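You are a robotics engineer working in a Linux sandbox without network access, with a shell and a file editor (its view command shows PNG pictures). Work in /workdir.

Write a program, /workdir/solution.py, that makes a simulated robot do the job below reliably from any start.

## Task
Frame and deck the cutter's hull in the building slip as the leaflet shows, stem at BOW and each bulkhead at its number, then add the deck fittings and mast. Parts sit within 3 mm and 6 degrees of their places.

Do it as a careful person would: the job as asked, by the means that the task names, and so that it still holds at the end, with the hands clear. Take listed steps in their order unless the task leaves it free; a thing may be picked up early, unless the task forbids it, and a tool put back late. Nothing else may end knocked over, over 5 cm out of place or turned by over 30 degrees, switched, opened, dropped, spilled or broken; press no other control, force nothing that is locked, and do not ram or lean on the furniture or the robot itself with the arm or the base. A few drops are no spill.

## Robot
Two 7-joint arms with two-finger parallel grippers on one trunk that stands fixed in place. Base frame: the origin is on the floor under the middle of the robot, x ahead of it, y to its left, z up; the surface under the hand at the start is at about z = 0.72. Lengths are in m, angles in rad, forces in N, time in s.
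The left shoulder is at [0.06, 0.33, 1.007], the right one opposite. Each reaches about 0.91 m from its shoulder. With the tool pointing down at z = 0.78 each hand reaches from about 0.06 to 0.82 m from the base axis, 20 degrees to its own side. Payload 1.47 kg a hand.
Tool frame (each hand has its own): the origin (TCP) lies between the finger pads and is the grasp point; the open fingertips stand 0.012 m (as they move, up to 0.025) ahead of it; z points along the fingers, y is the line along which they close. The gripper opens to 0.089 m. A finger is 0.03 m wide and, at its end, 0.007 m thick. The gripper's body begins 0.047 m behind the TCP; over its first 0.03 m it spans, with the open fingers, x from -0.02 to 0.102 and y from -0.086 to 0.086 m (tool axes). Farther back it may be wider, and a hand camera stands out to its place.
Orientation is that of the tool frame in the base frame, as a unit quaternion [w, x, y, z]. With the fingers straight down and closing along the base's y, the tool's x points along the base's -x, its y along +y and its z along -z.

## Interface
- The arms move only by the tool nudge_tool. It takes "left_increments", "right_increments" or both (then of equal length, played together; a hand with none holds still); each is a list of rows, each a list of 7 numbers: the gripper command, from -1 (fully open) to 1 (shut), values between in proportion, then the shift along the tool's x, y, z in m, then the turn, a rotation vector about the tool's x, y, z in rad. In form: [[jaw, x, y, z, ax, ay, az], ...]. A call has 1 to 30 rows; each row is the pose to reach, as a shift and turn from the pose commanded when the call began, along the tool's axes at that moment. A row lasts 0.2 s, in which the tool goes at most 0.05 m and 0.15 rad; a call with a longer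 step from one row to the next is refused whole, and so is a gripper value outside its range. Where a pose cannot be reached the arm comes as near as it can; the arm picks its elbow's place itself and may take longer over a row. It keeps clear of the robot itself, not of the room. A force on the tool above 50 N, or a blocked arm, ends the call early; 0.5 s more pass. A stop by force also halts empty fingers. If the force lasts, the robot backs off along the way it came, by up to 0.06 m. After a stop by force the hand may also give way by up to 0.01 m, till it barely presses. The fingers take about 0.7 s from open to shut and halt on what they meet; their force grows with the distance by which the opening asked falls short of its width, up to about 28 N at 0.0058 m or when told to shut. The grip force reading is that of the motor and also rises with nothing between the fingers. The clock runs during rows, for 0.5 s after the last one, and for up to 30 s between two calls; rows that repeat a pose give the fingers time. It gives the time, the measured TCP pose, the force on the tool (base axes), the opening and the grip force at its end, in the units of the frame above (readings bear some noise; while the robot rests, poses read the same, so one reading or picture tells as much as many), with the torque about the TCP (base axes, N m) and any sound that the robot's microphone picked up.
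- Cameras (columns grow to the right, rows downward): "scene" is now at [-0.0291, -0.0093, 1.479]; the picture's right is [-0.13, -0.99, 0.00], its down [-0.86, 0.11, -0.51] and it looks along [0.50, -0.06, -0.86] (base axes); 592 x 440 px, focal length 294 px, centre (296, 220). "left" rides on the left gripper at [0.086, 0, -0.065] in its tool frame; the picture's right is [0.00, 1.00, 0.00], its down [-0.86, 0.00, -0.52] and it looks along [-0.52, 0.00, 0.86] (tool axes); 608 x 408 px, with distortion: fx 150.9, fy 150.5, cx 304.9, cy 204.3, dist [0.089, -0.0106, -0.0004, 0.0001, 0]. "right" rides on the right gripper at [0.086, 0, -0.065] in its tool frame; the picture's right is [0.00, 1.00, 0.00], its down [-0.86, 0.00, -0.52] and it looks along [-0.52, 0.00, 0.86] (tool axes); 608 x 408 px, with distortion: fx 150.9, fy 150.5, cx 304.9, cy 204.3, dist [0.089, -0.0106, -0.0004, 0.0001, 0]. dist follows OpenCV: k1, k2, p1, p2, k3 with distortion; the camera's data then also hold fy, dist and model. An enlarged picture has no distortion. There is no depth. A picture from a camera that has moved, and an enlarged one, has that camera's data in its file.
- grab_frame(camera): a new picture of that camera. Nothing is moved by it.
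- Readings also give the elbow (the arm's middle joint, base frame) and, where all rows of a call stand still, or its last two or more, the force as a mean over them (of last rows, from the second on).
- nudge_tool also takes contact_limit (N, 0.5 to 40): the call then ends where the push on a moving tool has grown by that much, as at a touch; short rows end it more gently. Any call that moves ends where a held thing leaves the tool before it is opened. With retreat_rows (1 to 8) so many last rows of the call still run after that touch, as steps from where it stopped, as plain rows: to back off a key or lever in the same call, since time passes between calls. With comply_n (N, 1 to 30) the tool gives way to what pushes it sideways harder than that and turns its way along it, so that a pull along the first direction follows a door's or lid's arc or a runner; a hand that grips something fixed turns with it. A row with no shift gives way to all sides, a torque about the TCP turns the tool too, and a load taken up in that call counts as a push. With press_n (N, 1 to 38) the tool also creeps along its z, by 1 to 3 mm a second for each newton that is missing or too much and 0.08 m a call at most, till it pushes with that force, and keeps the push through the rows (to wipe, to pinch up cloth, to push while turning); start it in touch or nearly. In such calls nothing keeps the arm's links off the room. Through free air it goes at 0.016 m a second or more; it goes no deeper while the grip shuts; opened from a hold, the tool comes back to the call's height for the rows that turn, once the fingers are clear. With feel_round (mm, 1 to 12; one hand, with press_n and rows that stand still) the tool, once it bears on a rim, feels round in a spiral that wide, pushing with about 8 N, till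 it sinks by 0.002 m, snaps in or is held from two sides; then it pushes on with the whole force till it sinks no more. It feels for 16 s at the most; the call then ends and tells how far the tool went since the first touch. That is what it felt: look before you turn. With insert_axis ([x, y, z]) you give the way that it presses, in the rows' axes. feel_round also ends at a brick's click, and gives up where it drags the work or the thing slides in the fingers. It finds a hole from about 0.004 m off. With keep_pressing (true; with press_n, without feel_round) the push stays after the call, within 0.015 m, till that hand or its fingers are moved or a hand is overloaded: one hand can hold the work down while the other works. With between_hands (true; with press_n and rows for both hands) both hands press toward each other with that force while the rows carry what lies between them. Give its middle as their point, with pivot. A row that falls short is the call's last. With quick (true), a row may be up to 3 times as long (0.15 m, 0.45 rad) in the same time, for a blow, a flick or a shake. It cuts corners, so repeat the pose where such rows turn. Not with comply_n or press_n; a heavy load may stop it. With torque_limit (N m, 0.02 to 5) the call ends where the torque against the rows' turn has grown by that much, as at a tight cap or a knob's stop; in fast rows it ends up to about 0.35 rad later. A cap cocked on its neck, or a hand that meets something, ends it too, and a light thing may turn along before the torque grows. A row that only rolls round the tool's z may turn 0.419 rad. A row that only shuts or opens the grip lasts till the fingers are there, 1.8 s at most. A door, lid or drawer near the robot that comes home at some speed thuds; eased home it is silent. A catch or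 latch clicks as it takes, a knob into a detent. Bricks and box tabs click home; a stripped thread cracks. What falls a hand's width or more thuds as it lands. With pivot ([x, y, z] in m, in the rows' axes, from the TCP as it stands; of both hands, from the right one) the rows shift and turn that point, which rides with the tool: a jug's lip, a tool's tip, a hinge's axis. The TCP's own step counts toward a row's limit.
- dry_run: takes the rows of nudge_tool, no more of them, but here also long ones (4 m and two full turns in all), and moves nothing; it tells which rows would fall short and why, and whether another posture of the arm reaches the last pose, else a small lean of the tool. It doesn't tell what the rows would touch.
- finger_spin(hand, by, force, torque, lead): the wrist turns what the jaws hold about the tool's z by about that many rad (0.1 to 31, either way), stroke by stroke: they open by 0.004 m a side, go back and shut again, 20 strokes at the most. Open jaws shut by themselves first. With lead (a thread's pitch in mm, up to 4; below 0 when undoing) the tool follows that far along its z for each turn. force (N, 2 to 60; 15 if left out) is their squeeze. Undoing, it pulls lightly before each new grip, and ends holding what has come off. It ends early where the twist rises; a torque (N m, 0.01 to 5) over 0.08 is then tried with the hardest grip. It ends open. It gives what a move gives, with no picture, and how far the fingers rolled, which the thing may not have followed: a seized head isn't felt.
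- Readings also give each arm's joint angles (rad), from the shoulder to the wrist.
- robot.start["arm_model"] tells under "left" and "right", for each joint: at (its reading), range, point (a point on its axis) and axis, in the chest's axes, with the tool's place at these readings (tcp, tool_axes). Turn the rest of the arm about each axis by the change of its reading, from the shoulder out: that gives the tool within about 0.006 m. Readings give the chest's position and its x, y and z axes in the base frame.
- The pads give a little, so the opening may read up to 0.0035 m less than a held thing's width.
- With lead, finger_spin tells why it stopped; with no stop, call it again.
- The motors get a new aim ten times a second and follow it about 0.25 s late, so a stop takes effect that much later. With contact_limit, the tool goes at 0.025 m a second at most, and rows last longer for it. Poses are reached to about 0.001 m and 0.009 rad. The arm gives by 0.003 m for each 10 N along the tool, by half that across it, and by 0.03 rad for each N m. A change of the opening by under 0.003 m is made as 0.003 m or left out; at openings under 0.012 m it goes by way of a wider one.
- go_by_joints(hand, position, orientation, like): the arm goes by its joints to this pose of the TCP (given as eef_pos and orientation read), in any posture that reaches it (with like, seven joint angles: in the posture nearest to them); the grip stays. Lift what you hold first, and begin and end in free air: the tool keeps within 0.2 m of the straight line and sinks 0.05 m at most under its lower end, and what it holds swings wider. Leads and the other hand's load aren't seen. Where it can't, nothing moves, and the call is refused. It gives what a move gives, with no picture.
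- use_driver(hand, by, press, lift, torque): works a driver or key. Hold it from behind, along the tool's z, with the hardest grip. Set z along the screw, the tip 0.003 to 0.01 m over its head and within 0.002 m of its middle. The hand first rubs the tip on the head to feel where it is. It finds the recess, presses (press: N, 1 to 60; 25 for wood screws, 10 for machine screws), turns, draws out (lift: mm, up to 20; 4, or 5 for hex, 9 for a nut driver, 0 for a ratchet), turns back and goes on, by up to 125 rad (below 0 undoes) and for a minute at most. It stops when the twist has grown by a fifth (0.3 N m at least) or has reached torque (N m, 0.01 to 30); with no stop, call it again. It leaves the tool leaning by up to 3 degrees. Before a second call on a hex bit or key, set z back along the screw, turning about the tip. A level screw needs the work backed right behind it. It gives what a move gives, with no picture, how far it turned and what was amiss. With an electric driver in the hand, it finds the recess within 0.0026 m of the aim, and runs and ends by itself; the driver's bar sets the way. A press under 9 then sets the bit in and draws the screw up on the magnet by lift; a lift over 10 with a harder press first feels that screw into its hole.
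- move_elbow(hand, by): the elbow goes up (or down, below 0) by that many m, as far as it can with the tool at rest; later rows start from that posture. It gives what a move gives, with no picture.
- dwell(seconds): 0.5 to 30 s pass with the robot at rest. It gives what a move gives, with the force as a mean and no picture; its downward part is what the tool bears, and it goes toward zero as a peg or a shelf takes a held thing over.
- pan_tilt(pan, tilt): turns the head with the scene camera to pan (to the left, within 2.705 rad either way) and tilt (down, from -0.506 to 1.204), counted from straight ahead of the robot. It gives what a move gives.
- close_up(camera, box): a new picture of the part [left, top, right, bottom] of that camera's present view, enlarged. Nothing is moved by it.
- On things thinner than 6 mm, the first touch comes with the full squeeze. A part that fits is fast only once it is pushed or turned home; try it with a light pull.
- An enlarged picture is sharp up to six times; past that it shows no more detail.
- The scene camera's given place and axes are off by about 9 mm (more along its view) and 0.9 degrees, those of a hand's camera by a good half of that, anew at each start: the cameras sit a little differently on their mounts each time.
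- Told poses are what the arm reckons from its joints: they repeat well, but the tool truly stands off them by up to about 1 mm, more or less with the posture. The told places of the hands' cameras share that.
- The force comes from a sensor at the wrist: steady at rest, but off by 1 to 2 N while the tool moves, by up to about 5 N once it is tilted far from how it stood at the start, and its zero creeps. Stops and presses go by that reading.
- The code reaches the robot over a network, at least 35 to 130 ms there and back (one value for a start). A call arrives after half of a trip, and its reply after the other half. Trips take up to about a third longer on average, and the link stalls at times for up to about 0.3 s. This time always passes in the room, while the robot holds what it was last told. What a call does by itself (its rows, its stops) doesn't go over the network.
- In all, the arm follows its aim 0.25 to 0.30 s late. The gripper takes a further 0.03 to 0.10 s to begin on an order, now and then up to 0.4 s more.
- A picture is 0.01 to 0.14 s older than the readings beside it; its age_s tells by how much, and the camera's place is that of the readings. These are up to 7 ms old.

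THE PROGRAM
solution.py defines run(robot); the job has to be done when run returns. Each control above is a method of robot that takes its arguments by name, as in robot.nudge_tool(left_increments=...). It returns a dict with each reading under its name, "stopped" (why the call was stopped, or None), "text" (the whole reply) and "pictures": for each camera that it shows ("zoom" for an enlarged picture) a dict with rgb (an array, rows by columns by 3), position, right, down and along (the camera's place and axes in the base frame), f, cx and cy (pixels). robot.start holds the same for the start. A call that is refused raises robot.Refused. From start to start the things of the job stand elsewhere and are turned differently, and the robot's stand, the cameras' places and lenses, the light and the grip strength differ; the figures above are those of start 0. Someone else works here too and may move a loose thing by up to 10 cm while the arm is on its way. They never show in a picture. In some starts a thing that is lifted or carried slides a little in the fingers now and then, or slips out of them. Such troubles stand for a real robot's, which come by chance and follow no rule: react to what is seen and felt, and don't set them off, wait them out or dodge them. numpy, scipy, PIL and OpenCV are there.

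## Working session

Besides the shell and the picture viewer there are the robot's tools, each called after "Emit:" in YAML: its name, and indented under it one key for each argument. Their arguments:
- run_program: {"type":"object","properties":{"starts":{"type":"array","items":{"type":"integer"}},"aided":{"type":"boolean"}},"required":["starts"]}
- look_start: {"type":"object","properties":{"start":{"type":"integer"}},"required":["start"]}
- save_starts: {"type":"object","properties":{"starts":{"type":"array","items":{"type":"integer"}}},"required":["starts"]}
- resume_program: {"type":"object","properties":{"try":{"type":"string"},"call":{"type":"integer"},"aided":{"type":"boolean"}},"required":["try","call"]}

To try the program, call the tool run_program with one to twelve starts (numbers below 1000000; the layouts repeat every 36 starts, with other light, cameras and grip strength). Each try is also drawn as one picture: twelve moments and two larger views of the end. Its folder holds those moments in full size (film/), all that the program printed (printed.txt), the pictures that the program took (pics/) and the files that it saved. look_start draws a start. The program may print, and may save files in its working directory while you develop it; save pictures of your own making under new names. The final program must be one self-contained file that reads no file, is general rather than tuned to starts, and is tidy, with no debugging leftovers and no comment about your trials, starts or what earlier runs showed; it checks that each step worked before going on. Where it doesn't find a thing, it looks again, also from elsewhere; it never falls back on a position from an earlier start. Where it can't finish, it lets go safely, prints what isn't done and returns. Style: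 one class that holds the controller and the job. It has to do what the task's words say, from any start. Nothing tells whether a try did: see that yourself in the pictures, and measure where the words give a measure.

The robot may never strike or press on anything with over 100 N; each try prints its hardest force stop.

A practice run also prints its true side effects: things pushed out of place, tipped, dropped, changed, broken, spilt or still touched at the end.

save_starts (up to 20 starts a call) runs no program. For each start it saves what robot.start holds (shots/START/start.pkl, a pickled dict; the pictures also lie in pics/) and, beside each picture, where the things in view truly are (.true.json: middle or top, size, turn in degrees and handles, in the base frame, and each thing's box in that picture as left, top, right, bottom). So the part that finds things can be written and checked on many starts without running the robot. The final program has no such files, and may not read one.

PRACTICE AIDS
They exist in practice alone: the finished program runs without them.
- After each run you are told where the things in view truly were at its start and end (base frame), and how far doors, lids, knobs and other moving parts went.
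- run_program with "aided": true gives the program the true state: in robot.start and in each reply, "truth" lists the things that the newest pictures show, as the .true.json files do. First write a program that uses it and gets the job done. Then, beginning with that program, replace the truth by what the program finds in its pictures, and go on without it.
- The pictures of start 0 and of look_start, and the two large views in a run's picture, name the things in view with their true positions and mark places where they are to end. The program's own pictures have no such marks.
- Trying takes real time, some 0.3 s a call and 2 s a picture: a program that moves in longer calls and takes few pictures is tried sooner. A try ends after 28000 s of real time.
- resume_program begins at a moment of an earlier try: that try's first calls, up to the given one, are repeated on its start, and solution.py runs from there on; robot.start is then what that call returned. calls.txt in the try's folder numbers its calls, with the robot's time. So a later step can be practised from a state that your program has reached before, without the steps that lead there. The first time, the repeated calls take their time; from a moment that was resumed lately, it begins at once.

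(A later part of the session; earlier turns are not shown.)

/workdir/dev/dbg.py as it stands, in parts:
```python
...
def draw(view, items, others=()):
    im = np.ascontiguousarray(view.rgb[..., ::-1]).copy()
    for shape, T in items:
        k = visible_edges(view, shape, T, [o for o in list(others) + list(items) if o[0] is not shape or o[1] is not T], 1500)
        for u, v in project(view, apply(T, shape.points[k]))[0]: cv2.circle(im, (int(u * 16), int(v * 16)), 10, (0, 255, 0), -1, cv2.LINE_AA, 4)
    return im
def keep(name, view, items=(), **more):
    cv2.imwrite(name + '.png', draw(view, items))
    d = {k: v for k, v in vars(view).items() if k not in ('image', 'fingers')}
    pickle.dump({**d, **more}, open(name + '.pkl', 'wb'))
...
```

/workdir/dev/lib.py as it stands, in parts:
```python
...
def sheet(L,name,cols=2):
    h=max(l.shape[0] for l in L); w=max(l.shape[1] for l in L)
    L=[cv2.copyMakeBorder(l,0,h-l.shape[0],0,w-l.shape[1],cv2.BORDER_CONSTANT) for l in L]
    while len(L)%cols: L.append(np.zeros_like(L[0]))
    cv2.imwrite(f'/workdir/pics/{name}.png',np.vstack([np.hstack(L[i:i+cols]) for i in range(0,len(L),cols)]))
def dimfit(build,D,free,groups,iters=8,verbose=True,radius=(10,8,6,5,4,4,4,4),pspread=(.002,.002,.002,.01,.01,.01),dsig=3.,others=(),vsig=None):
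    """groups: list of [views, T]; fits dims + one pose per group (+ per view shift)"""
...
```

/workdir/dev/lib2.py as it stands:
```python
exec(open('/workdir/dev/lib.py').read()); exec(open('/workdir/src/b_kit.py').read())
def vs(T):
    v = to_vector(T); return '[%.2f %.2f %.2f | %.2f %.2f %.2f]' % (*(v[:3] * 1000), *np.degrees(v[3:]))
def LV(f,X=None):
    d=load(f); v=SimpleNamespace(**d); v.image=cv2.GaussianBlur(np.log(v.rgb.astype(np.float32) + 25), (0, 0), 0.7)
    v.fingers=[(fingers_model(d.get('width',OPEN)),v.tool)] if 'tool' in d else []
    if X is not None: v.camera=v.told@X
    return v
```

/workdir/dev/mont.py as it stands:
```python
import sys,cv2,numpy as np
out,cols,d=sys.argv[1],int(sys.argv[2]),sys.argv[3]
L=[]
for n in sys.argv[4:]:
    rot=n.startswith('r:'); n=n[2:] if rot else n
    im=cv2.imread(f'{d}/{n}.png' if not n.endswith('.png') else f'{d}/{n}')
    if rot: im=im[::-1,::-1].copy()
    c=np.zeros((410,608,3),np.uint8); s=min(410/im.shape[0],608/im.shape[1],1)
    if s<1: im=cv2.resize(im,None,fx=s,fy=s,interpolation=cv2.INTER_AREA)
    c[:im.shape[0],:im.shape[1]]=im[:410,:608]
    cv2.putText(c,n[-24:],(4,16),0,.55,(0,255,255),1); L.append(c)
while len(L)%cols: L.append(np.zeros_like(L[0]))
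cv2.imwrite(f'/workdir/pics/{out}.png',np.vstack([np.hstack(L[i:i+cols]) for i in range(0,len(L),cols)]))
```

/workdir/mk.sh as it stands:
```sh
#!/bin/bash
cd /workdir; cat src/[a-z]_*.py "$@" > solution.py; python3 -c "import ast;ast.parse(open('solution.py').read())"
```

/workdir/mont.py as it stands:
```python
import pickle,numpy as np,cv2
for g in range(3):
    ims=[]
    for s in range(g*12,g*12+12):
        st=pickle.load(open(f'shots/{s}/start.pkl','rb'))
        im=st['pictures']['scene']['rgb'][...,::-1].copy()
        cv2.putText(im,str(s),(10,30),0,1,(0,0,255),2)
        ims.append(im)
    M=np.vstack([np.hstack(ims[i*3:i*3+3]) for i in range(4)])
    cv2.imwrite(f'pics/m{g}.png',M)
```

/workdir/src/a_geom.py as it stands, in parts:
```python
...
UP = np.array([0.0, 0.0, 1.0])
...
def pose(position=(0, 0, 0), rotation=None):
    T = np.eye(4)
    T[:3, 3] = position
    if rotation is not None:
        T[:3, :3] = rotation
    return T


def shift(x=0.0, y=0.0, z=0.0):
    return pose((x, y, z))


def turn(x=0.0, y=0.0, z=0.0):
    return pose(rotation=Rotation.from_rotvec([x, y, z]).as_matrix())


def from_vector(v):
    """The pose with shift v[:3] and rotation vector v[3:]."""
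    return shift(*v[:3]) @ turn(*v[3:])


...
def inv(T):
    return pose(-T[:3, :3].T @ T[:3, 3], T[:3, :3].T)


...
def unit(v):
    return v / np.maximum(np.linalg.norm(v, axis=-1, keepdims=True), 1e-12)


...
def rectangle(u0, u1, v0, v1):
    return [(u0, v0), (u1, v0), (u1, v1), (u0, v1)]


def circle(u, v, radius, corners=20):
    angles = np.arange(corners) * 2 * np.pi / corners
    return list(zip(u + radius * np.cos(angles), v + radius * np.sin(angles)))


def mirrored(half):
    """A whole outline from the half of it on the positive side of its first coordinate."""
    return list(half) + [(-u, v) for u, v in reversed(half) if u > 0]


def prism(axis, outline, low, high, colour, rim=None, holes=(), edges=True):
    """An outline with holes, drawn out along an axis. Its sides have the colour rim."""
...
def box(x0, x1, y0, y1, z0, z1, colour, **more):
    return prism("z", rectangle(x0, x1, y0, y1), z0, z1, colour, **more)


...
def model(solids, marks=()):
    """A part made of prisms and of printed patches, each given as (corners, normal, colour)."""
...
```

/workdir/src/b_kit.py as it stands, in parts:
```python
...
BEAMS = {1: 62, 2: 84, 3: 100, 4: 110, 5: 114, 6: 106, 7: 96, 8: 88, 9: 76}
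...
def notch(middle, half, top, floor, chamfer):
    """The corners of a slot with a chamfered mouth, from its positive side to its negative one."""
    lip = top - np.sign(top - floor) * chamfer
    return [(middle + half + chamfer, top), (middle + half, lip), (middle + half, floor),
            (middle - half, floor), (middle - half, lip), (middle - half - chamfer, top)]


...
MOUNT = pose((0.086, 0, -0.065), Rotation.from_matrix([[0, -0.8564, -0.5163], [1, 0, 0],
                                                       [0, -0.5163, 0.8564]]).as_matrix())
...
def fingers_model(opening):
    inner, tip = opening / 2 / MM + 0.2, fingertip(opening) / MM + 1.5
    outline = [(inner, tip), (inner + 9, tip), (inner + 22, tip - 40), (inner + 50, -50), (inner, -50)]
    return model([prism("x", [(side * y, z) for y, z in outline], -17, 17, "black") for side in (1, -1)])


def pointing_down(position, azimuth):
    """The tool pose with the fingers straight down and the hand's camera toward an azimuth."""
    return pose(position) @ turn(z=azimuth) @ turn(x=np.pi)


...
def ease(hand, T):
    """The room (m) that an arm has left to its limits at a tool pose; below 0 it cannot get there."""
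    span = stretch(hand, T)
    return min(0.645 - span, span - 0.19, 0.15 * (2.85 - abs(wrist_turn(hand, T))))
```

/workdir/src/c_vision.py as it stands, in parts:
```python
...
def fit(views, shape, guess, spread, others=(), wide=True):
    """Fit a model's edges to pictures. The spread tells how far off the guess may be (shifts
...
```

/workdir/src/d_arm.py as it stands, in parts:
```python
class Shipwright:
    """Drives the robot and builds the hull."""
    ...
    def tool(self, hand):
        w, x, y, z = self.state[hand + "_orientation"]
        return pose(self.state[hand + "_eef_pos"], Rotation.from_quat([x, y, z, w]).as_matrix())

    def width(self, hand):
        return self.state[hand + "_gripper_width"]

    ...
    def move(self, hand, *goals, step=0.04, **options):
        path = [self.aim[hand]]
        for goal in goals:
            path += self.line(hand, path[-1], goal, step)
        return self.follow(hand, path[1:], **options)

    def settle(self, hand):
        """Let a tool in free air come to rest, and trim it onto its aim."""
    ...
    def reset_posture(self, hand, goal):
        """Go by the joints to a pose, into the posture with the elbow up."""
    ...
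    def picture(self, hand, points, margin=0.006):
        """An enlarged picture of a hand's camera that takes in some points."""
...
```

View /workdir/pics/a.png

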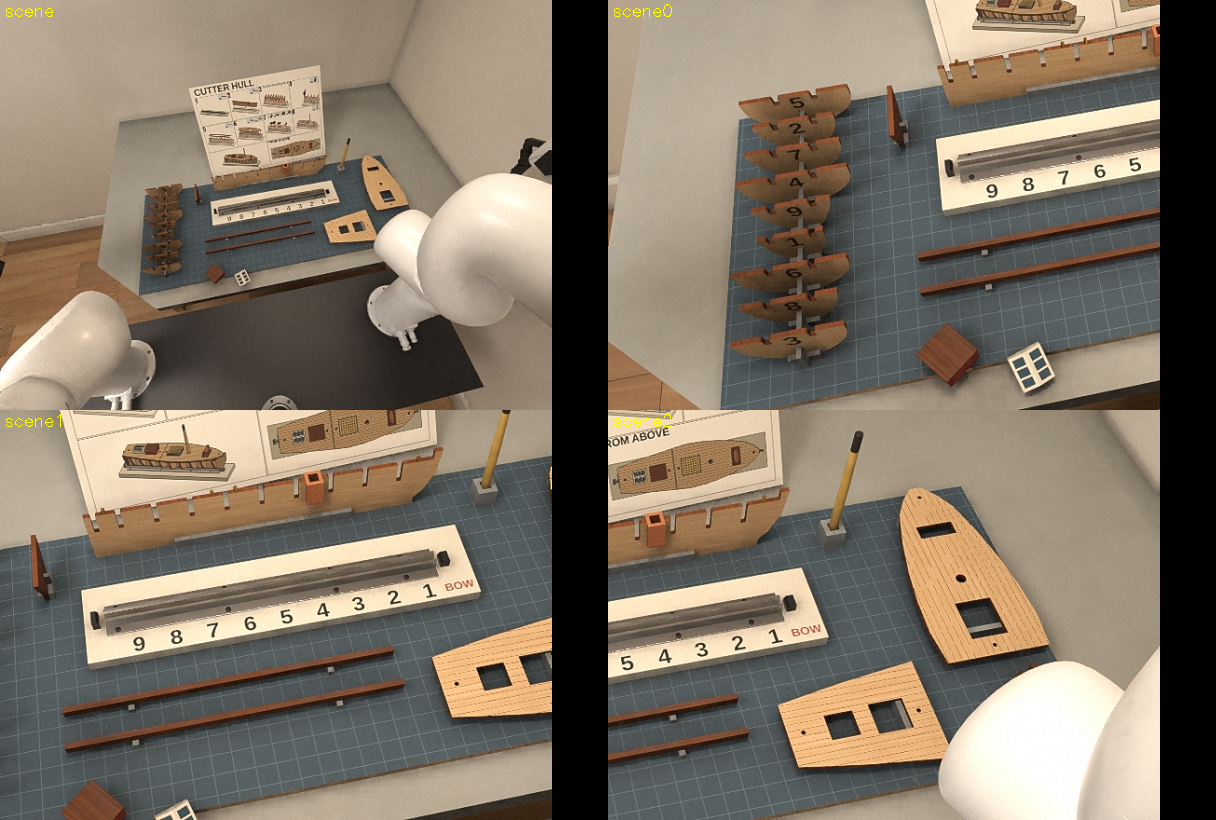

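View /workdir/pics/b.png

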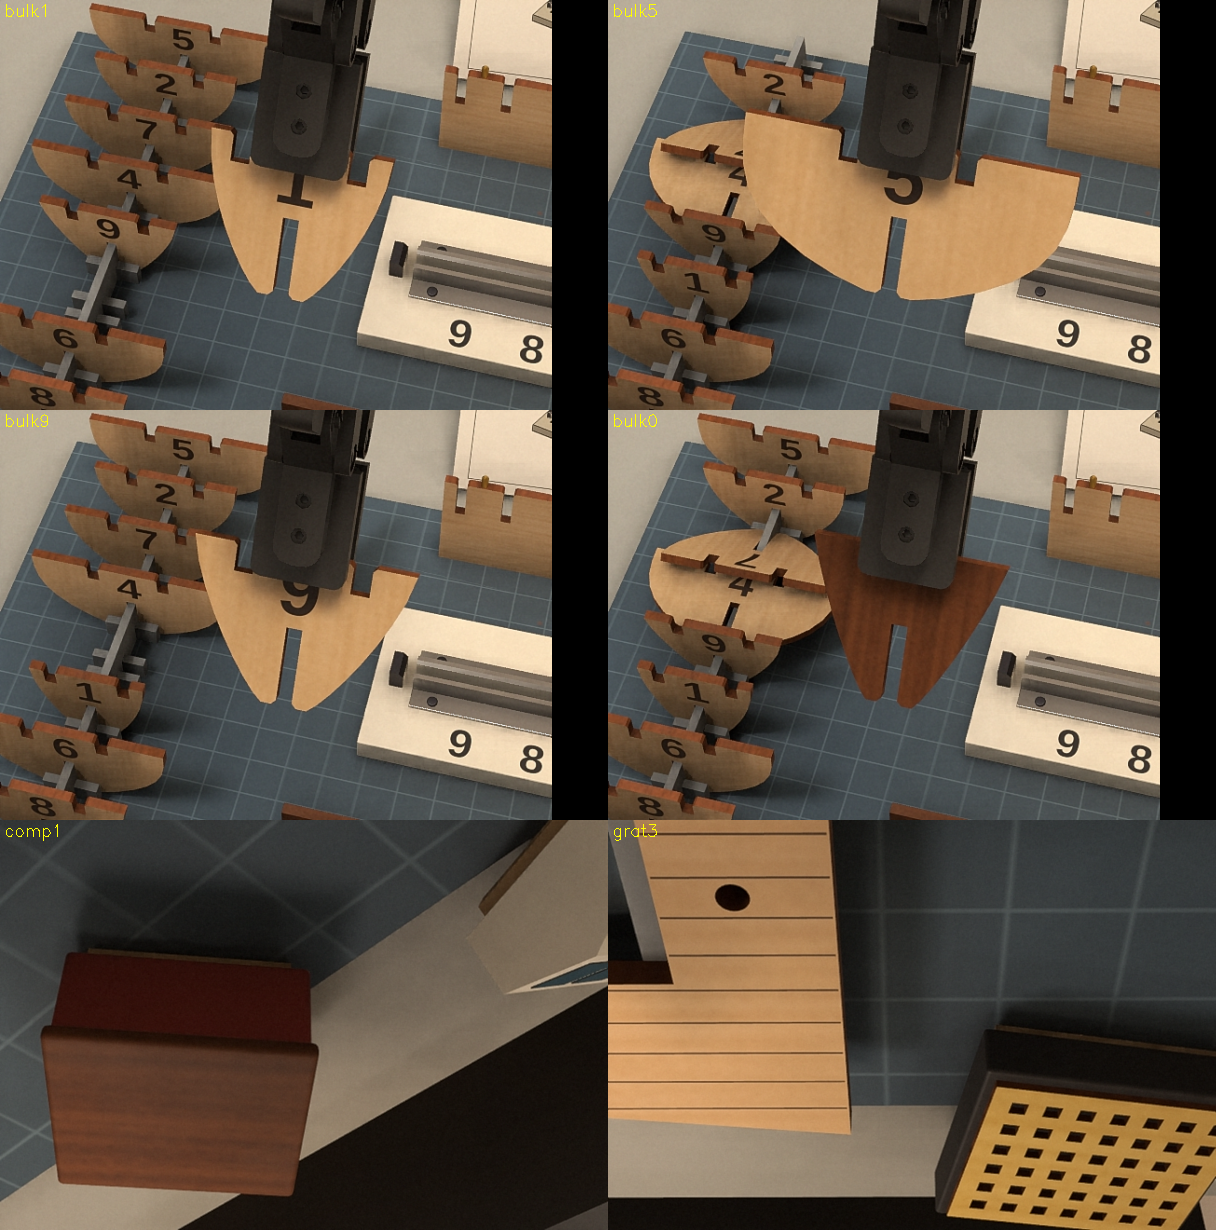

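```bash
cd /workdir; cat > /tmp/t.py <<'E'
exec(open('/workdir/dev/lib2.py').read())
def onp(v,u,r,z):
    d=v.camera[:3,:3]@np.r_[(np.array([u,r])-v.centre)/v.f,1]; return v.camera[:3,3]+d*(z-v.camera[2,3])/d[2]
v=LV('runs/009_start0/wind4.pkl'); print(onp(v,315,325,.738),onp(v,538,325,.738))
v=LV('runs/009_start0/grat3.pkl'); print(onp(v,387,268,.745),onp(v,338,396,.745),onp(v,608,292,.745))
v=LV('runs/009_start0/comp1.pkl'); print([onp(v,*p,.757) for p in[(42,210),(318,228),(295,375),(60,360)]])
E
python3 /tmp/t.py
cat > dev/t4.py <<'E'
exec(open('/workdir/dev/lib2.py').read())
Z=[0,-6,-12,-18,-24,-30,-36,-42,-46,-50,-52,-54]
def build(D,notched=True):
    d=SimpleNamespace(**D)
    half=[(0,d.sz),(d.sw,d.sz),(d.sw,-54+d.ch),(d.sw+d.ch,-54)]+[(D[f'w{i}'],z) for i,z in list(enumerate(Z))[::-1]]
    return model([prism('x',mirrored(half+(notch(d.nx,d.nw,0,d.nz,d.nc) if notched else [])),-2.5,2.5,'ply','edge')])
L=[]
for n in [1,2,3,4,5,6,8,9,0]:
    v=LV(f'runs/009_start0/bulk{n}.pkl'); b=BEAMS.get(n,66)/2
    G=pointing_down([0,0,-.008+.0246],-np.pi/2); T=v.hand@inv(G)
    p={1:1.7,2:1.9,3:2.1,4:2.2,5:2.2,6:2.0,8:1.6,9:1.4,0:1.2}[n]
    D=dict(sz=-26,sw=2.75,ch=1.2,nx=20,nw=3.25,nz=-10,nc=1.,**{f'w{i}':5.5+(b-5.5)*(1-(-z/54)**p)**(1/min(p,1.6) if n else 1) for i,z in enumerate(Z)})
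    fing=[(fingers_model(.005),T@G)]
    sh=build(D,n>0)
    best=max((fit([v],sh,T@shift(0,dy,dz),[.001,.004,.004,.01,.01,.01],[(fingers_model(.005),T@shift(0,dy,dz)@G)]) for dy in(-.012,0,.012) for dz in(-.012,0,.012)),key=lambda f:f.share)
    g=[[[v],best.pose]]; fing=[(fingers_model(.005),best.pose@G)]
    D=dimfit(lambda D:build(D,n>0),D,[f'w{i}' for i in range(1,12)]+['sz','sw','nx','nw','nz'][:5 if n else 2],g,others=fing,radius=(16,14,12,10,8,6,5,4,4,4),iters=10,pspread=(.03,.005,.005,.03,.02,.02),verbose=False)
    print(n,vs(inv(T)@g[0][1]),' '.join(f'{k}={x:.1f}' for k,x in D.items()))
    L.append(draw(v,[(build(D,n>0),g[0][1])],fing)[100:340,130:540])
sheet(L,'a',3)
E
python3 dev/t4.py
```

```text
[ 0.3041 -0.4451  0.738 ] [ 0.3358 -0.4765  0.738 ]
[ 0.2657 -0.3991  0.745 ] [ 0.2268 -0.3921  0.745 ] [ 0.2591 -0.4371  0.745 ]
[array([0.2823, 0.102 , 0.757 ]), array([0.2523, 0.0772, 0.757 ]), array([0.2273, 0.1064, 0.757 ]), array([0.2584, 0.1311, 0.757 ])]
1 [6.77 -2.14 -1.32 | -0.85 -0.71 -1.26] sz=-28.6 sw=2.9 ch=1.2 nx=19.7 nw=3.4 nz=-10.2 nc=1.0 w0=31.0 w1=30.2 w2=29.4 w3=27.9 w4=25.9 w5=23.6 w6=20.8 w7=17.4 w8=14.9 w9=11.9 w10=10.3 w11=7.9
2 [9.41 -2.68 -1.75 | -0.79 -1.10 -1.00] sz=-26.1 sw=2.9 ch=1.2 nx=19.9 nw=3.4 nz=-10.2 nc=1.0 w0=42.0 w1=41.7 w2=40.6 w3=38.8 w4=36.3 w5=33.0 w6=28.8 w7=23.6 w8=19.5 w9=14.6 w10=11.9 w11=7.9
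3 [9.14 -2.28 -2.25 | -0.55 -1.06 -0.55] sz=-26.1 sw=2.9 ch=1.2 nx=20.6 nw=2.6 nz=-10.2 nc=1.0 w0=50.0 w1=49.8 w2=49.0 w3=47.4 w4=44.9 w5=41.1 w6=36.2 w7=29.5 w8=24.1 w9=17.3 w10=13.5 w11=7.8
4 [7.69 -2.61 -1.59 | -0.65 -0.67 -0.27] sz=-29.0 sw=2.9 ch=1.2 nx=19.7 nw=3.5 nz=-10.2 nc=1.0 w0=55.0 w1=54.7 w2=54.3 w3=53.2 w4=51.0 w5=47.6 w6=42.3 w7=34.8 w8=28.3 w9=20.0 w10=15.1 w11=7.7
5 [8.25 -2.48 -1.78 | -0.57 -1.06 -0.49] sz=-29.0 sw=2.9 ch=1.2 nx=20.6 nw=2.6 nz=-10.1 nc=1.0 w0=57.0 w1=56.8 w2=56.6 w3=55.8 w4=54.0 w5=50.9 w6=45.7 w7=38.0 w8=30.8 w9=21.6 w10=15.8 w11=7.4
6 [7.25 -2.87 -1.31 | -0.48 -1.07 -0.36] sz=-26.1 sw=2.8 ch=1.2 nx=19.6 nw=3.5 nz=-10.2 nc=1.0 w0=53.0 w1=52.7 w2=52.0 w3=50.5 w4=48.1 w5=44.4 w6=39.2 w7=32.1 w8=26.1 w9=18.6 w10=14.2 w11=7.7
8 [10.39 -2.19 -2.69 | -0.73 -0.52 -0.75] sz=-21.3 sw=2.8 ch=1.2 nx=20.1 nw=3.2 nz=-10.2 nc=1.0 w0=44.0 w1=43.1 w2=41.4 w3=38.7 w4=35.6 w5=31.8 w6=27.4 w7=22.2 w8=18.4 w9=13.9 w10=11.5 w11=7.9
9 [10.60 -2.92 -2.66 | -0.60 -0.20 -1.17] sz=-26.1 sw=2.9 ch=1.2 nx=19.9 nw=3.4 nz=-10.2 nc=1.0 w0=38.0 w1=36.8 w2=34.8 w3=32.3 w4=29.4 w5=26.2 w6=22.6 w7=18.5 w8=15.6 w9=12.3 w10=10.4 w11=7.9
0 [7.42 -2.53 -0.84 | -1.07 1.18 -1.21] sz=-29.7 sw=3.0 ch=1.2 nx=20.0 nw=3.2 nz=-10.0 nc=1.0 w0=33.0 w1=31.2 w2=29.0 w3=26.8 w4=24.1 w5=21.5 w6=18.6 w7=15.4 w8=13.2 w9=10.6 w10=9.4 w11=5.1
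```

View /workdir/pics/a.png

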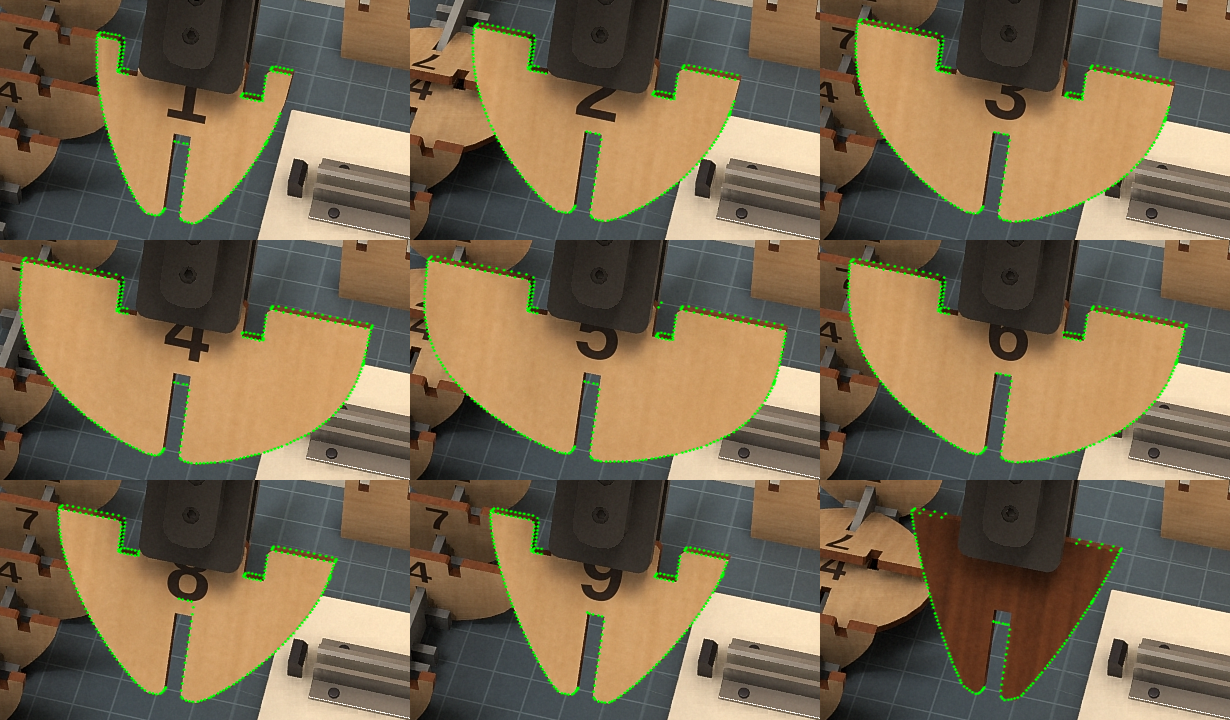

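```bash
cd /workdir; cat > /tmp/t.py <<'E'
import numpy as np
from scipy.optimize import least_squares
Z=np.array([0,-6,-12,-18,-24,-30,-36,-42,-46,-50,-52,-54.])
W={1:[31,30.2,29.4,27.9,25.9,23.6,20.8,17.4,14.9,11.9,10.3,7.9],2:[42,41.7,40.6,38.8,36.3,33,28.8,23.6,19.5,14.6,11.9,7.9],3:[50,49.8,49,47.4,44.9,41.1,36.2,29.5,24.1,17.3,13.5,7.8],4:[55,54.7,54.3,53.2,51,47.6,42.3,34.8,28.3,20,15.1,7.7],5:[57,56.8,56.6,55.8,54,50.9,45.7,38,30.8,21.6,15.8,7.4],6:[53,52.7,52,50.5,48.1,44.4,39.2,32.1,26.1,18.6,14.2,7.7],8:[44,43.1,41.4,38.7,35.6,31.8,27.4,22.2,18.4,13.9,11.5,7.9],9:[38,36.8,34.8,32.3,29.4,26.2,22.6,18.5,15.6,12.3,10.4,7.9],0:[33,31.2,29,26.8,24.1,21.5,18.6,15.4,13.2,10.6,9.4,7.9]}
s=-Z/54
for q in(1,.9,.85,.8):
  out=[]
  for n,w in W.items():
    f=lambda x:(8+(w[0]-8)*(1-s**x[0])**q-w)
    r=least_squares(f,[2.]); out.append((n,round(r.x[0],2),round(abs(r.fun).max(),2)))
  print(q,[(n,float(a),float(b)) for n,a,b in out])
E
python3 /tmp/t.py
cat > dev/e4.py <<'E'
def run(robot):
    w=Shipwright(robot)
    w.correction['right']=from_vector(np.array([-.72,-.98,12.6,2.8,1.79,5.66])/1000)
    w.correction['left']=from_vector(np.array([4.1,-2.04,-1.39,10.8,.05,-8.62])/1000)
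    w.reset_posture('left',pointing_down([.36,.42,1.0],0))
    h='right'
    w.reset_posture('right',pointing_down([.42,-.35,1.0],-np.pi/2))
    for name,P,a0 in(('wind',[.313,-.468,.742],-.78),('grat',[.240,-.418,.738],-.15),('comp',[.255,.104,.742],.7),('sky',[.227,.038,.735],.3)):
        for i,(az,tilt,dist) in enumerate([(0,.45,.17),(0,-.5,.19),(-.8,-.3,.17),(-1.57,-.5,.19),(.8,-.3,.17),(1.57,-.5,.19)]):
            T=pointing_down(P,az+a0)@turn(y=tilt)@pose(rotation=MOUNT[:3,:3])@shift(z=-dist)@inv(MOUNT)
            if ease(h,T)<-.03: print('skip',name,i); continue
            if i==0: w.move(h,shift(z=.08)@w.aim[h],shift(z=.08)@T)
            ok=w.move(h,T); w.settle(h); print(name,i,ok,T[:3,3],w.state[h+'_elbow'],vs(inv(T)@w.tool(h)))
            keep(f'{name}{i}',w.picture(h,np.array(P)+[[.04,0,0],[-.04,0,0],[0,.04,0],[0,-.04,0]]),width=w.width(h))
E
./mk.sh dev/dbg.py dev/e4.py
```

```text
1 [(1, 1.98, 0.65), (2, 2.36, 1.01), (3, 2.8, 1.28), (4, 3.35, 1.51), (5, 3.78, 1.28), (6, 3.0, 1.39), (8, 1.89, 1.03), (9, 1.61, 0.81), (0, 1.3, 0.48)]
0.9 [(1, 1.8, 0.4), (2, 2.14, 0.49), (3, 2.55, 0.61), (4, 3.05, 0.72), (5, 3.44, 0.6), (6, 2.73, 0.65), (8, 1.72, 0.52), (9, 1.46, 0.32), (0, 1.18, 0.17)]
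0.85 [(1, 1.7, 0.33), (2, 2.03, 0.19), (3, 2.42, 0.22), (4, 2.89, 0.3), (5, 3.27, 0.6), (6, 2.59, 0.3), (8, 1.63, 0.23), (9, 1.38, 0.1), (0, 1.12, 0.39)]
0.8 [(1, 1.6, 0.26), (2, 1.92, 0.34), (3, 2.28, 0.45), (4, 2.73, 0.43), (5, 3.09, 0.6), (6, 2.44, 0.37), (8, 1.53, 0.32), (9, 1.3, 0.29), (0, 1.05, 0.63)]
```

Emit:
run_program:
  starts: [0]
  aided: true

```text
start 0: the program ran to its end; ended at 95 s after 70 calls; force stops 0; side effects: none; picture: runs/010_start0/film.png
truly, at the start (base frame, m): false keel middle [0.548, -0.105, 0.77], turned -90.0 degrees; bulkhead middle [0.388, 0.245, 0.756], turned 0.0 degrees; bulkhead middle [0.524, 0.245, 0.756], turned 0.0 degrees; bulkhead middle [0.286, 0.245, 0.756], turned 0.0 degrees; bulkhead middle [0.456, 0.245, 0.756], turned 0.0 degrees; bulkhead middle [0.558, 0.245, 0.756], turned 0.0 degrees; bulkhead middle [0.354, 0.245, 0.756], turned 0.0 degrees; bulkhead middle [0.49, 0.245, 0.756], turned 0.0 degrees; bulkhead middle [0.32, 0.245, 0.756], turned 0.0 degrees; bulkhead middle [0.422, 0.245, 0.756], turned 0.0 degrees; transom middle [0.515, 0.143, 0.756], turned -90.0 degrees; deck stringer middle [0.358, -0.032, 0.742], turned -90.0 degrees; deck stringer middle [0.32, -0.032, 0.742], turned -90.0 degrees; aft deck middle [0.307, -0.303, 0.743], turned -90.0 degrees; fore deck middle [0.462, -0.462, 0.743], turned 0.0 degrees; skylight middle [0.227, 0.038, 0.736], turned 18.0 degrees
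truly, at the end (base frame, m): false keel middle [0.548, -0.105, 0.77], turned -90.0 degrees; bulkhead middle [0.388, 0.245, 0.756], turned 0.0 degrees; bulkhead middle [0.524, 0.245, 0.756], turned 0.0 degrees; bulkhead middle [0.286, 0.245, 0.756], turned 0.0 degrees; bulkhead middle [0.456, 0.245, 0.756], turned 0.0 degrees; bulkhead middle [0.558, 0.245, 0.756], turned 0.0 degrees; bulkhead middle [0.354, 0.245, 0.756], turned 0.0 degrees; bulkhead middle [0.49, 0.245, 0.756], turned 0.0 degrees; bulkhead middle [0.32, 0.245, 0.756], turned 0.0 degrees; bulkhead middle [0.422, 0.245, 0.756], turned 0.0 degrees; transom middle [0.515, 0.143, 0.756], turned -90.0 degrees; deck stringer middle [0.358, -0.032, 0.742], turned -90.0 degrees; deck stringer middle [0.32, -0.032, 0.742], turned -90.0 degrees; aft deck middle [0.307, -0.303, 0.743], turned -90.0 degrees; fore deck middle [0.462, -0.462, 0.743], turned 0.0 degrees; skylight middle [0.227, 0.038, 0.736], turned 18.0 degrees
skip wind 0
wind 1 True [ 0.3539 -0.5084  0.822 ] [0.1639, -0.373, 1.2821] [-0.50 -0.05 0.22 | 0.04 -0.05 -0.20]
wind 2 True [ 0.3128 -0.4935  0.8185] [0.053, -0.352, 1.3042] [0.22 -0.34 0.42 | -0.01 0.20 -0.12]
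wind 3 True [ 0.2726 -0.5089  0.822 ] [-0.008, -0.3349, 1.2969] [-0.35 0.71 -0.09 | -0.06 -0.00 0.08]
wind 4 True [ 0.3385 -0.4675  0.8185] [0.091, -0.3501, 1.302] [0.09 -0.19 -0.06 | 0.07 0.05 0.09]
wind 5 True [ 0.3534 -0.4272  0.822 ] [0.1062, -0.3352, 1.3009] [-0.02 0.34 -0.38 | -0.02 -0.21 -0.03]
skip grat 0
grat 1 True [ 0.2968 -0.4266  0.818 ] [0.097, -0.347, 1.302] [0.37 -0.03 0.09 | -0.21 0.11 -0.14]
grat 2 True [ 0.2548 -0.4387  0.8145] [-0.0059, -0.3412, 1.2971] [-0.14 0.03 0.22 | 0.02 -0.14 0.09]
grat 3 True [ 0.2315 -0.4748  0.818 ] [-0.0, -0.3411, 1.2979] [0.48 -0.20 0.14 | 0.16 -0.08 0.03]
grat 4 True [ 0.2603 -0.4026  0.8145] [-0.0279, -0.3579, 1.2899] [-0.15 0.11 -0.20 | 0.20 0.13 0.20]
skip grat 5
comp 0 True [0.2294 0.0824 0.8153] [0.033, -0.243, 1.2899] [-0.42 -0.24 0.40 | -0.29 -0.06 -0.03]
comp 1 True [0.299 0.141 0.822] [0.136, -0.0959, 1.1742] [0.11 -0.32 -0.23 | -0.09 -0.11 0.04]
comp 2 True [0.2804 0.1015 0.8185] [0.0841, -0.1641, 1.253] [0.05 -0.44 0.58 | -0.06 0.04 -0.04]
comp 3 True [0.2921 0.0601 0.822 ] [0.0902, -0.219, 1.2821] [0.44 0.34 -0.18 | -0.07 -0.05 -0.03]
comp 4 True [0.2568 0.1294 0.8185] [0.0679, -0.134, 1.2309] [-0.18 0.11 0.23 | 0.20 0.08 -0.07]
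comp 5 False [0.218 0.148 0.822] [0.039, -0.1261, 1.223] [-6.40 3.95 4.70 | 3.90 2.45 7.77]
sky 0 True [0.195  0.0281 0.8083] [0.0792, -0.2951, 1.3019] [0.59 0.72 0.10 | 0.19 -0.15 0.12]
sky 1 True [0.2819 0.055  0.815 ] [0.113, -0.153, 1.2402] [0.47 -0.28 -0.20 | -0.06 0.18 -0.13]
sky 2 True [0.2494 0.0258 0.8115] [0.0838, -0.25, 1.2931] [0.58 -0.37 -0.21 | -0.09 0.01 0.17]
sky 3 True [ 0.244  -0.0169  0.815 ] [0.098, -0.3451, 1.302] [0.07 -0.13 -0.20 | -0.09 0.25 -0.02]
sky 4 True [0.2386 0.0607 0.8115] [0.0691, -0.18, 1.264] [-0.04 0.09 -0.55 | -0.17 0.08 0.01]
sky 5 True [0.2101 0.0929 0.815 ] [0.0401, -0.1421, 1.237] [-0.43 0.11 0.18 | 0.04 -0.00 0.09]
```

```bash
cd /workdir; python3 dev/mont.py a 2 runs/010_start0 wind1 wind2 wind3 wind5 grat1 grat2;  python3 dev/mont.py b 2 runs/010_start0 grat3 comp1 comp2 comp3 sky1 sky5
```

```text
(no output)
```

View /workdir/pics/a.png

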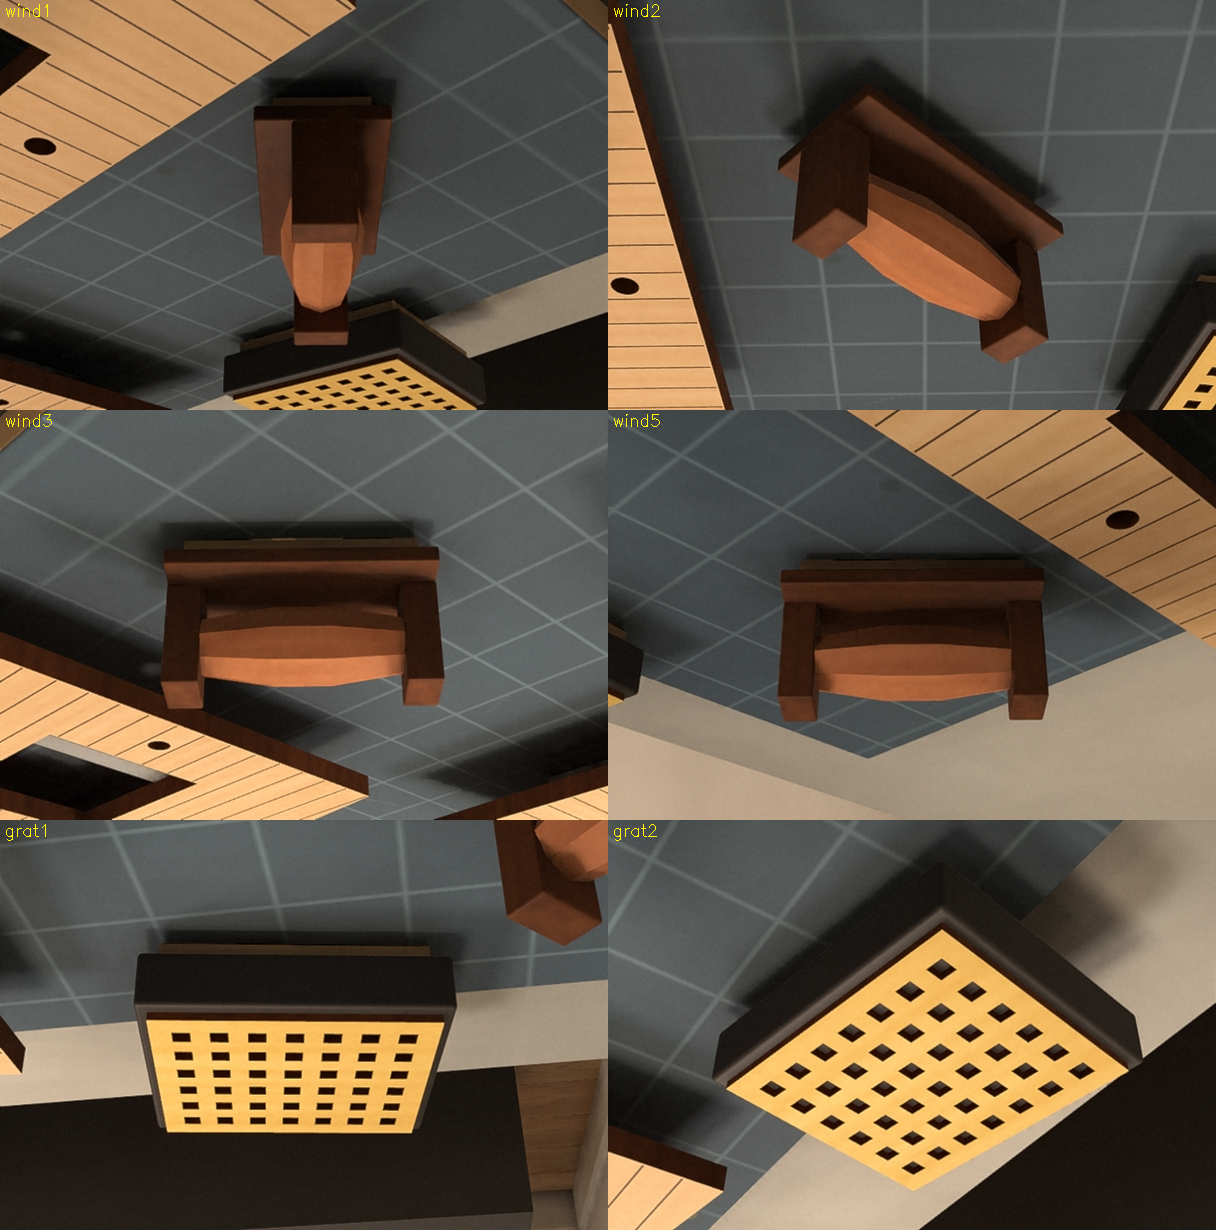

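View /workdir/pics/b.png

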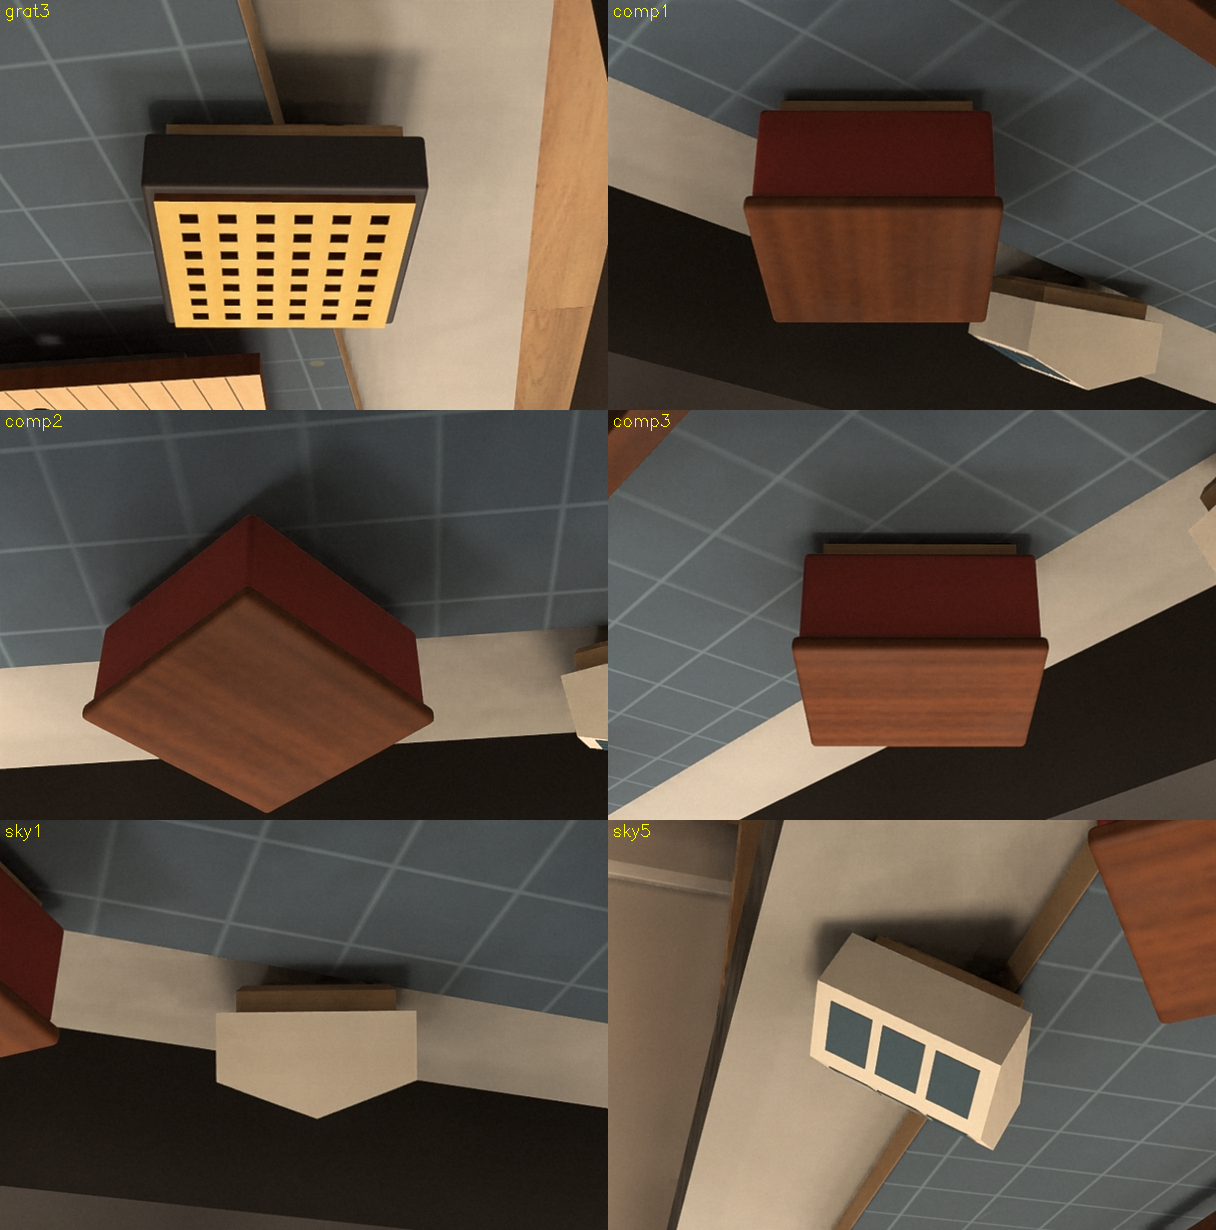

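```bash
cd /workdir; cat > dev/t5.py <<'E'
exec(open('/workdir/dev/lib2.py').read())
def block(x,y,z0,z1,c,**k): return box(-x,x,-y,y,z0,z1,c,**k)
def wind(D):
    d=SimpleNamespace(**D)
    return model([block(d.px,d.py,-d.pz,0,'a'),block(d.x,d.y,0,d.z,'a')]+[box(-d.bx,d.bx,min(s*d.b0,s*d.b1),max(s*d.b0,s*d.b1),d.z,d.bz,'a') for s in(1,-1)]+[prism('y',circle(0,d.cz,d.r,8),-d.b0,d.b0,'a',edges=False)])
def grat(D):
    d=SimpleNamespace(**D)
    holes=[rectangle(x*d.hx-d.h,x*d.hx+d.h,y*d.hy-d.h,y*d.hy+d.h) for x in np.arange(7)-3 for y in np.arange(6)-2.5]
    return model([block(d.px,d.py,-d.pz,0,'a'),block(d.x,d.y,0,d.z,'a'),block(d.lx,d.ly,d.z,d.lz,'a')],[(np.c_[h,np.full(4,d.lz)],UP,'k') for h in holes])
def comp(D):
    d=SimpleNamespace(**D)
    return model([block(d.px,d.py,-d.pz,0,'a'),block(d.x,d.y,0,d.z,'a'),block(d.lx,d.ly,d.z,d.lz,'a')])
def sky(D):
    d=SimpleNamespace(**D); M=[]
    for s in(1,-1):
        for k in(-1,0,1):
            c=np.array(rectangle(k*d.gp-d.gx,k*d.gp+d.gx,d.g0,d.g1)); M.append((np.c_[c[:,0],s*c[:,1],d.rz-(d.rz-d.z)*c[:,1]/d.y+d.go],unit(np.array([0,s*(d.rz-d.z),d.y])),'g'))
    return model([block(d.px,d.py,-d.pz,0,'a'),prism('x',mirrored([(0,d.rz),(d.y,d.z),(d.y,0)]),-d.x,d.x,'a')],M)
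L=[]
for name,b,D,T in[('wind',wind,dict(px=8,py=20,pz=4,x=11,y=23,z=3,bx=5,b0=16.5,b1=22,bz=25,cz=16,r=6.5),shift(.313,-.468,.734)@turn(z=.78)),
  ('grat',grat,dict(px=22,py=19,pz=4,x=25,y=22,z=10,lx=23,ly=20,lz=12,hx=5.8,hy=5.8,h=1.4),shift(.242,-.418,.734)@turn(z=-1.72)),
  ('comp',comp,dict(px=17,py=16,pz=4,x=20,y=19,z=18,lx=21,ly=20,lz=20),shift(.255,.104,.734)@turn(z=-.87)),
  ('sky',sky,dict(px=14,py=13,pz=4,x=17,y=16,z=11,rz=17,gp=10,gx=4.2,g0=3,g1=13.5,go=.1),shift(.227,.038,.736)@turn(z=.31)@turn(y=-.5)@shift(z=-.006))]:
    V=[LV(f) for f in sorted(glob.glob(f'runs/010_start0/{name}*.pkl'))]
    sh=b(D); rng=np.random.default_rng(0)
    f=max((fit(V,sh,T@from_vector(rng.normal(size=6)*([.002,.002,.001,0,0,.02] if name!='sky' else [.002,.002,.002,.1,.1,.05])),[.001,.001,.001,.01,.01,.02] if name!='sky' else [.001]*3+[.05]*3) for _ in range(8)),key=lambda f:f.share)
    g=[[V,f.pose]]
    D=dimfit(b,D,[k for k in D if k not in('cz','r','pz')],g,vsig=[.0004]*3+[.002]*3,radius=(14,12,10,8,8,6,6,5,4,4),iters=10,pspread=(.003,.003,.003,.03,.03,.03))
    print(name,vs(g[0][1]))
    L+=[draw(v,[(b(D),g[0][1])])[30:390,100:510] for v in V[:3]]
sheet(L,'a',3)
E
python3 dev/t5.py
```

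```text
px=8.31(0.07) py=19.84(0.10) x=11.00(0.04) y=22.85(0.05) z=2.69(0.05) bx=4.85(0.03) b0=16.97(0.04) b1=22.84(0.05) bz=24.40(0.08)
share 0.64 rms 0.63
wind [310.35 -470.92 733.71 | -0.09 0.16 45.65]
px=22.52(0.08) py=19.24(0.09) x=24.79(0.06) y=21.76(0.05) z=9.59(0.06) lx=23.00(0.05) ly=20.00(0.05) lz=11.20(0.05) hx=5.99(0.01) hy=5.99(0.02) h=1.38(0.01)
share 0.93 rms 0.37
grat [242.21 -417.96 733.69 | 0.08 -0.11 -100.15]
px=16.70(0.09) py=16.94(0.10) x=19.44(0.06) y=19.72(0.05) z=17.10(0.07) lx=20.53(0.05) ly=20.75(0.04) lz=19.03(0.06)
share 0.72 rms 0.6
comp [250.73 110.06 732.77 | -0.40 -0.29 -50.53]
px=14.01(0.07) py=12.83(0.06) x=17.02(0.04) y=16.00(0.04) z=11.04(0.04) rz=17.16(0.05) gp=9.98(0.03) gx=4.08(0.02) g0=3.00(0.04) g1=13.38(0.04) go=0.03(0.03)
share 0.88 rms 0.52
sky [229.22 38.25 729.03 | 4.72 -29.25 17.76]
```

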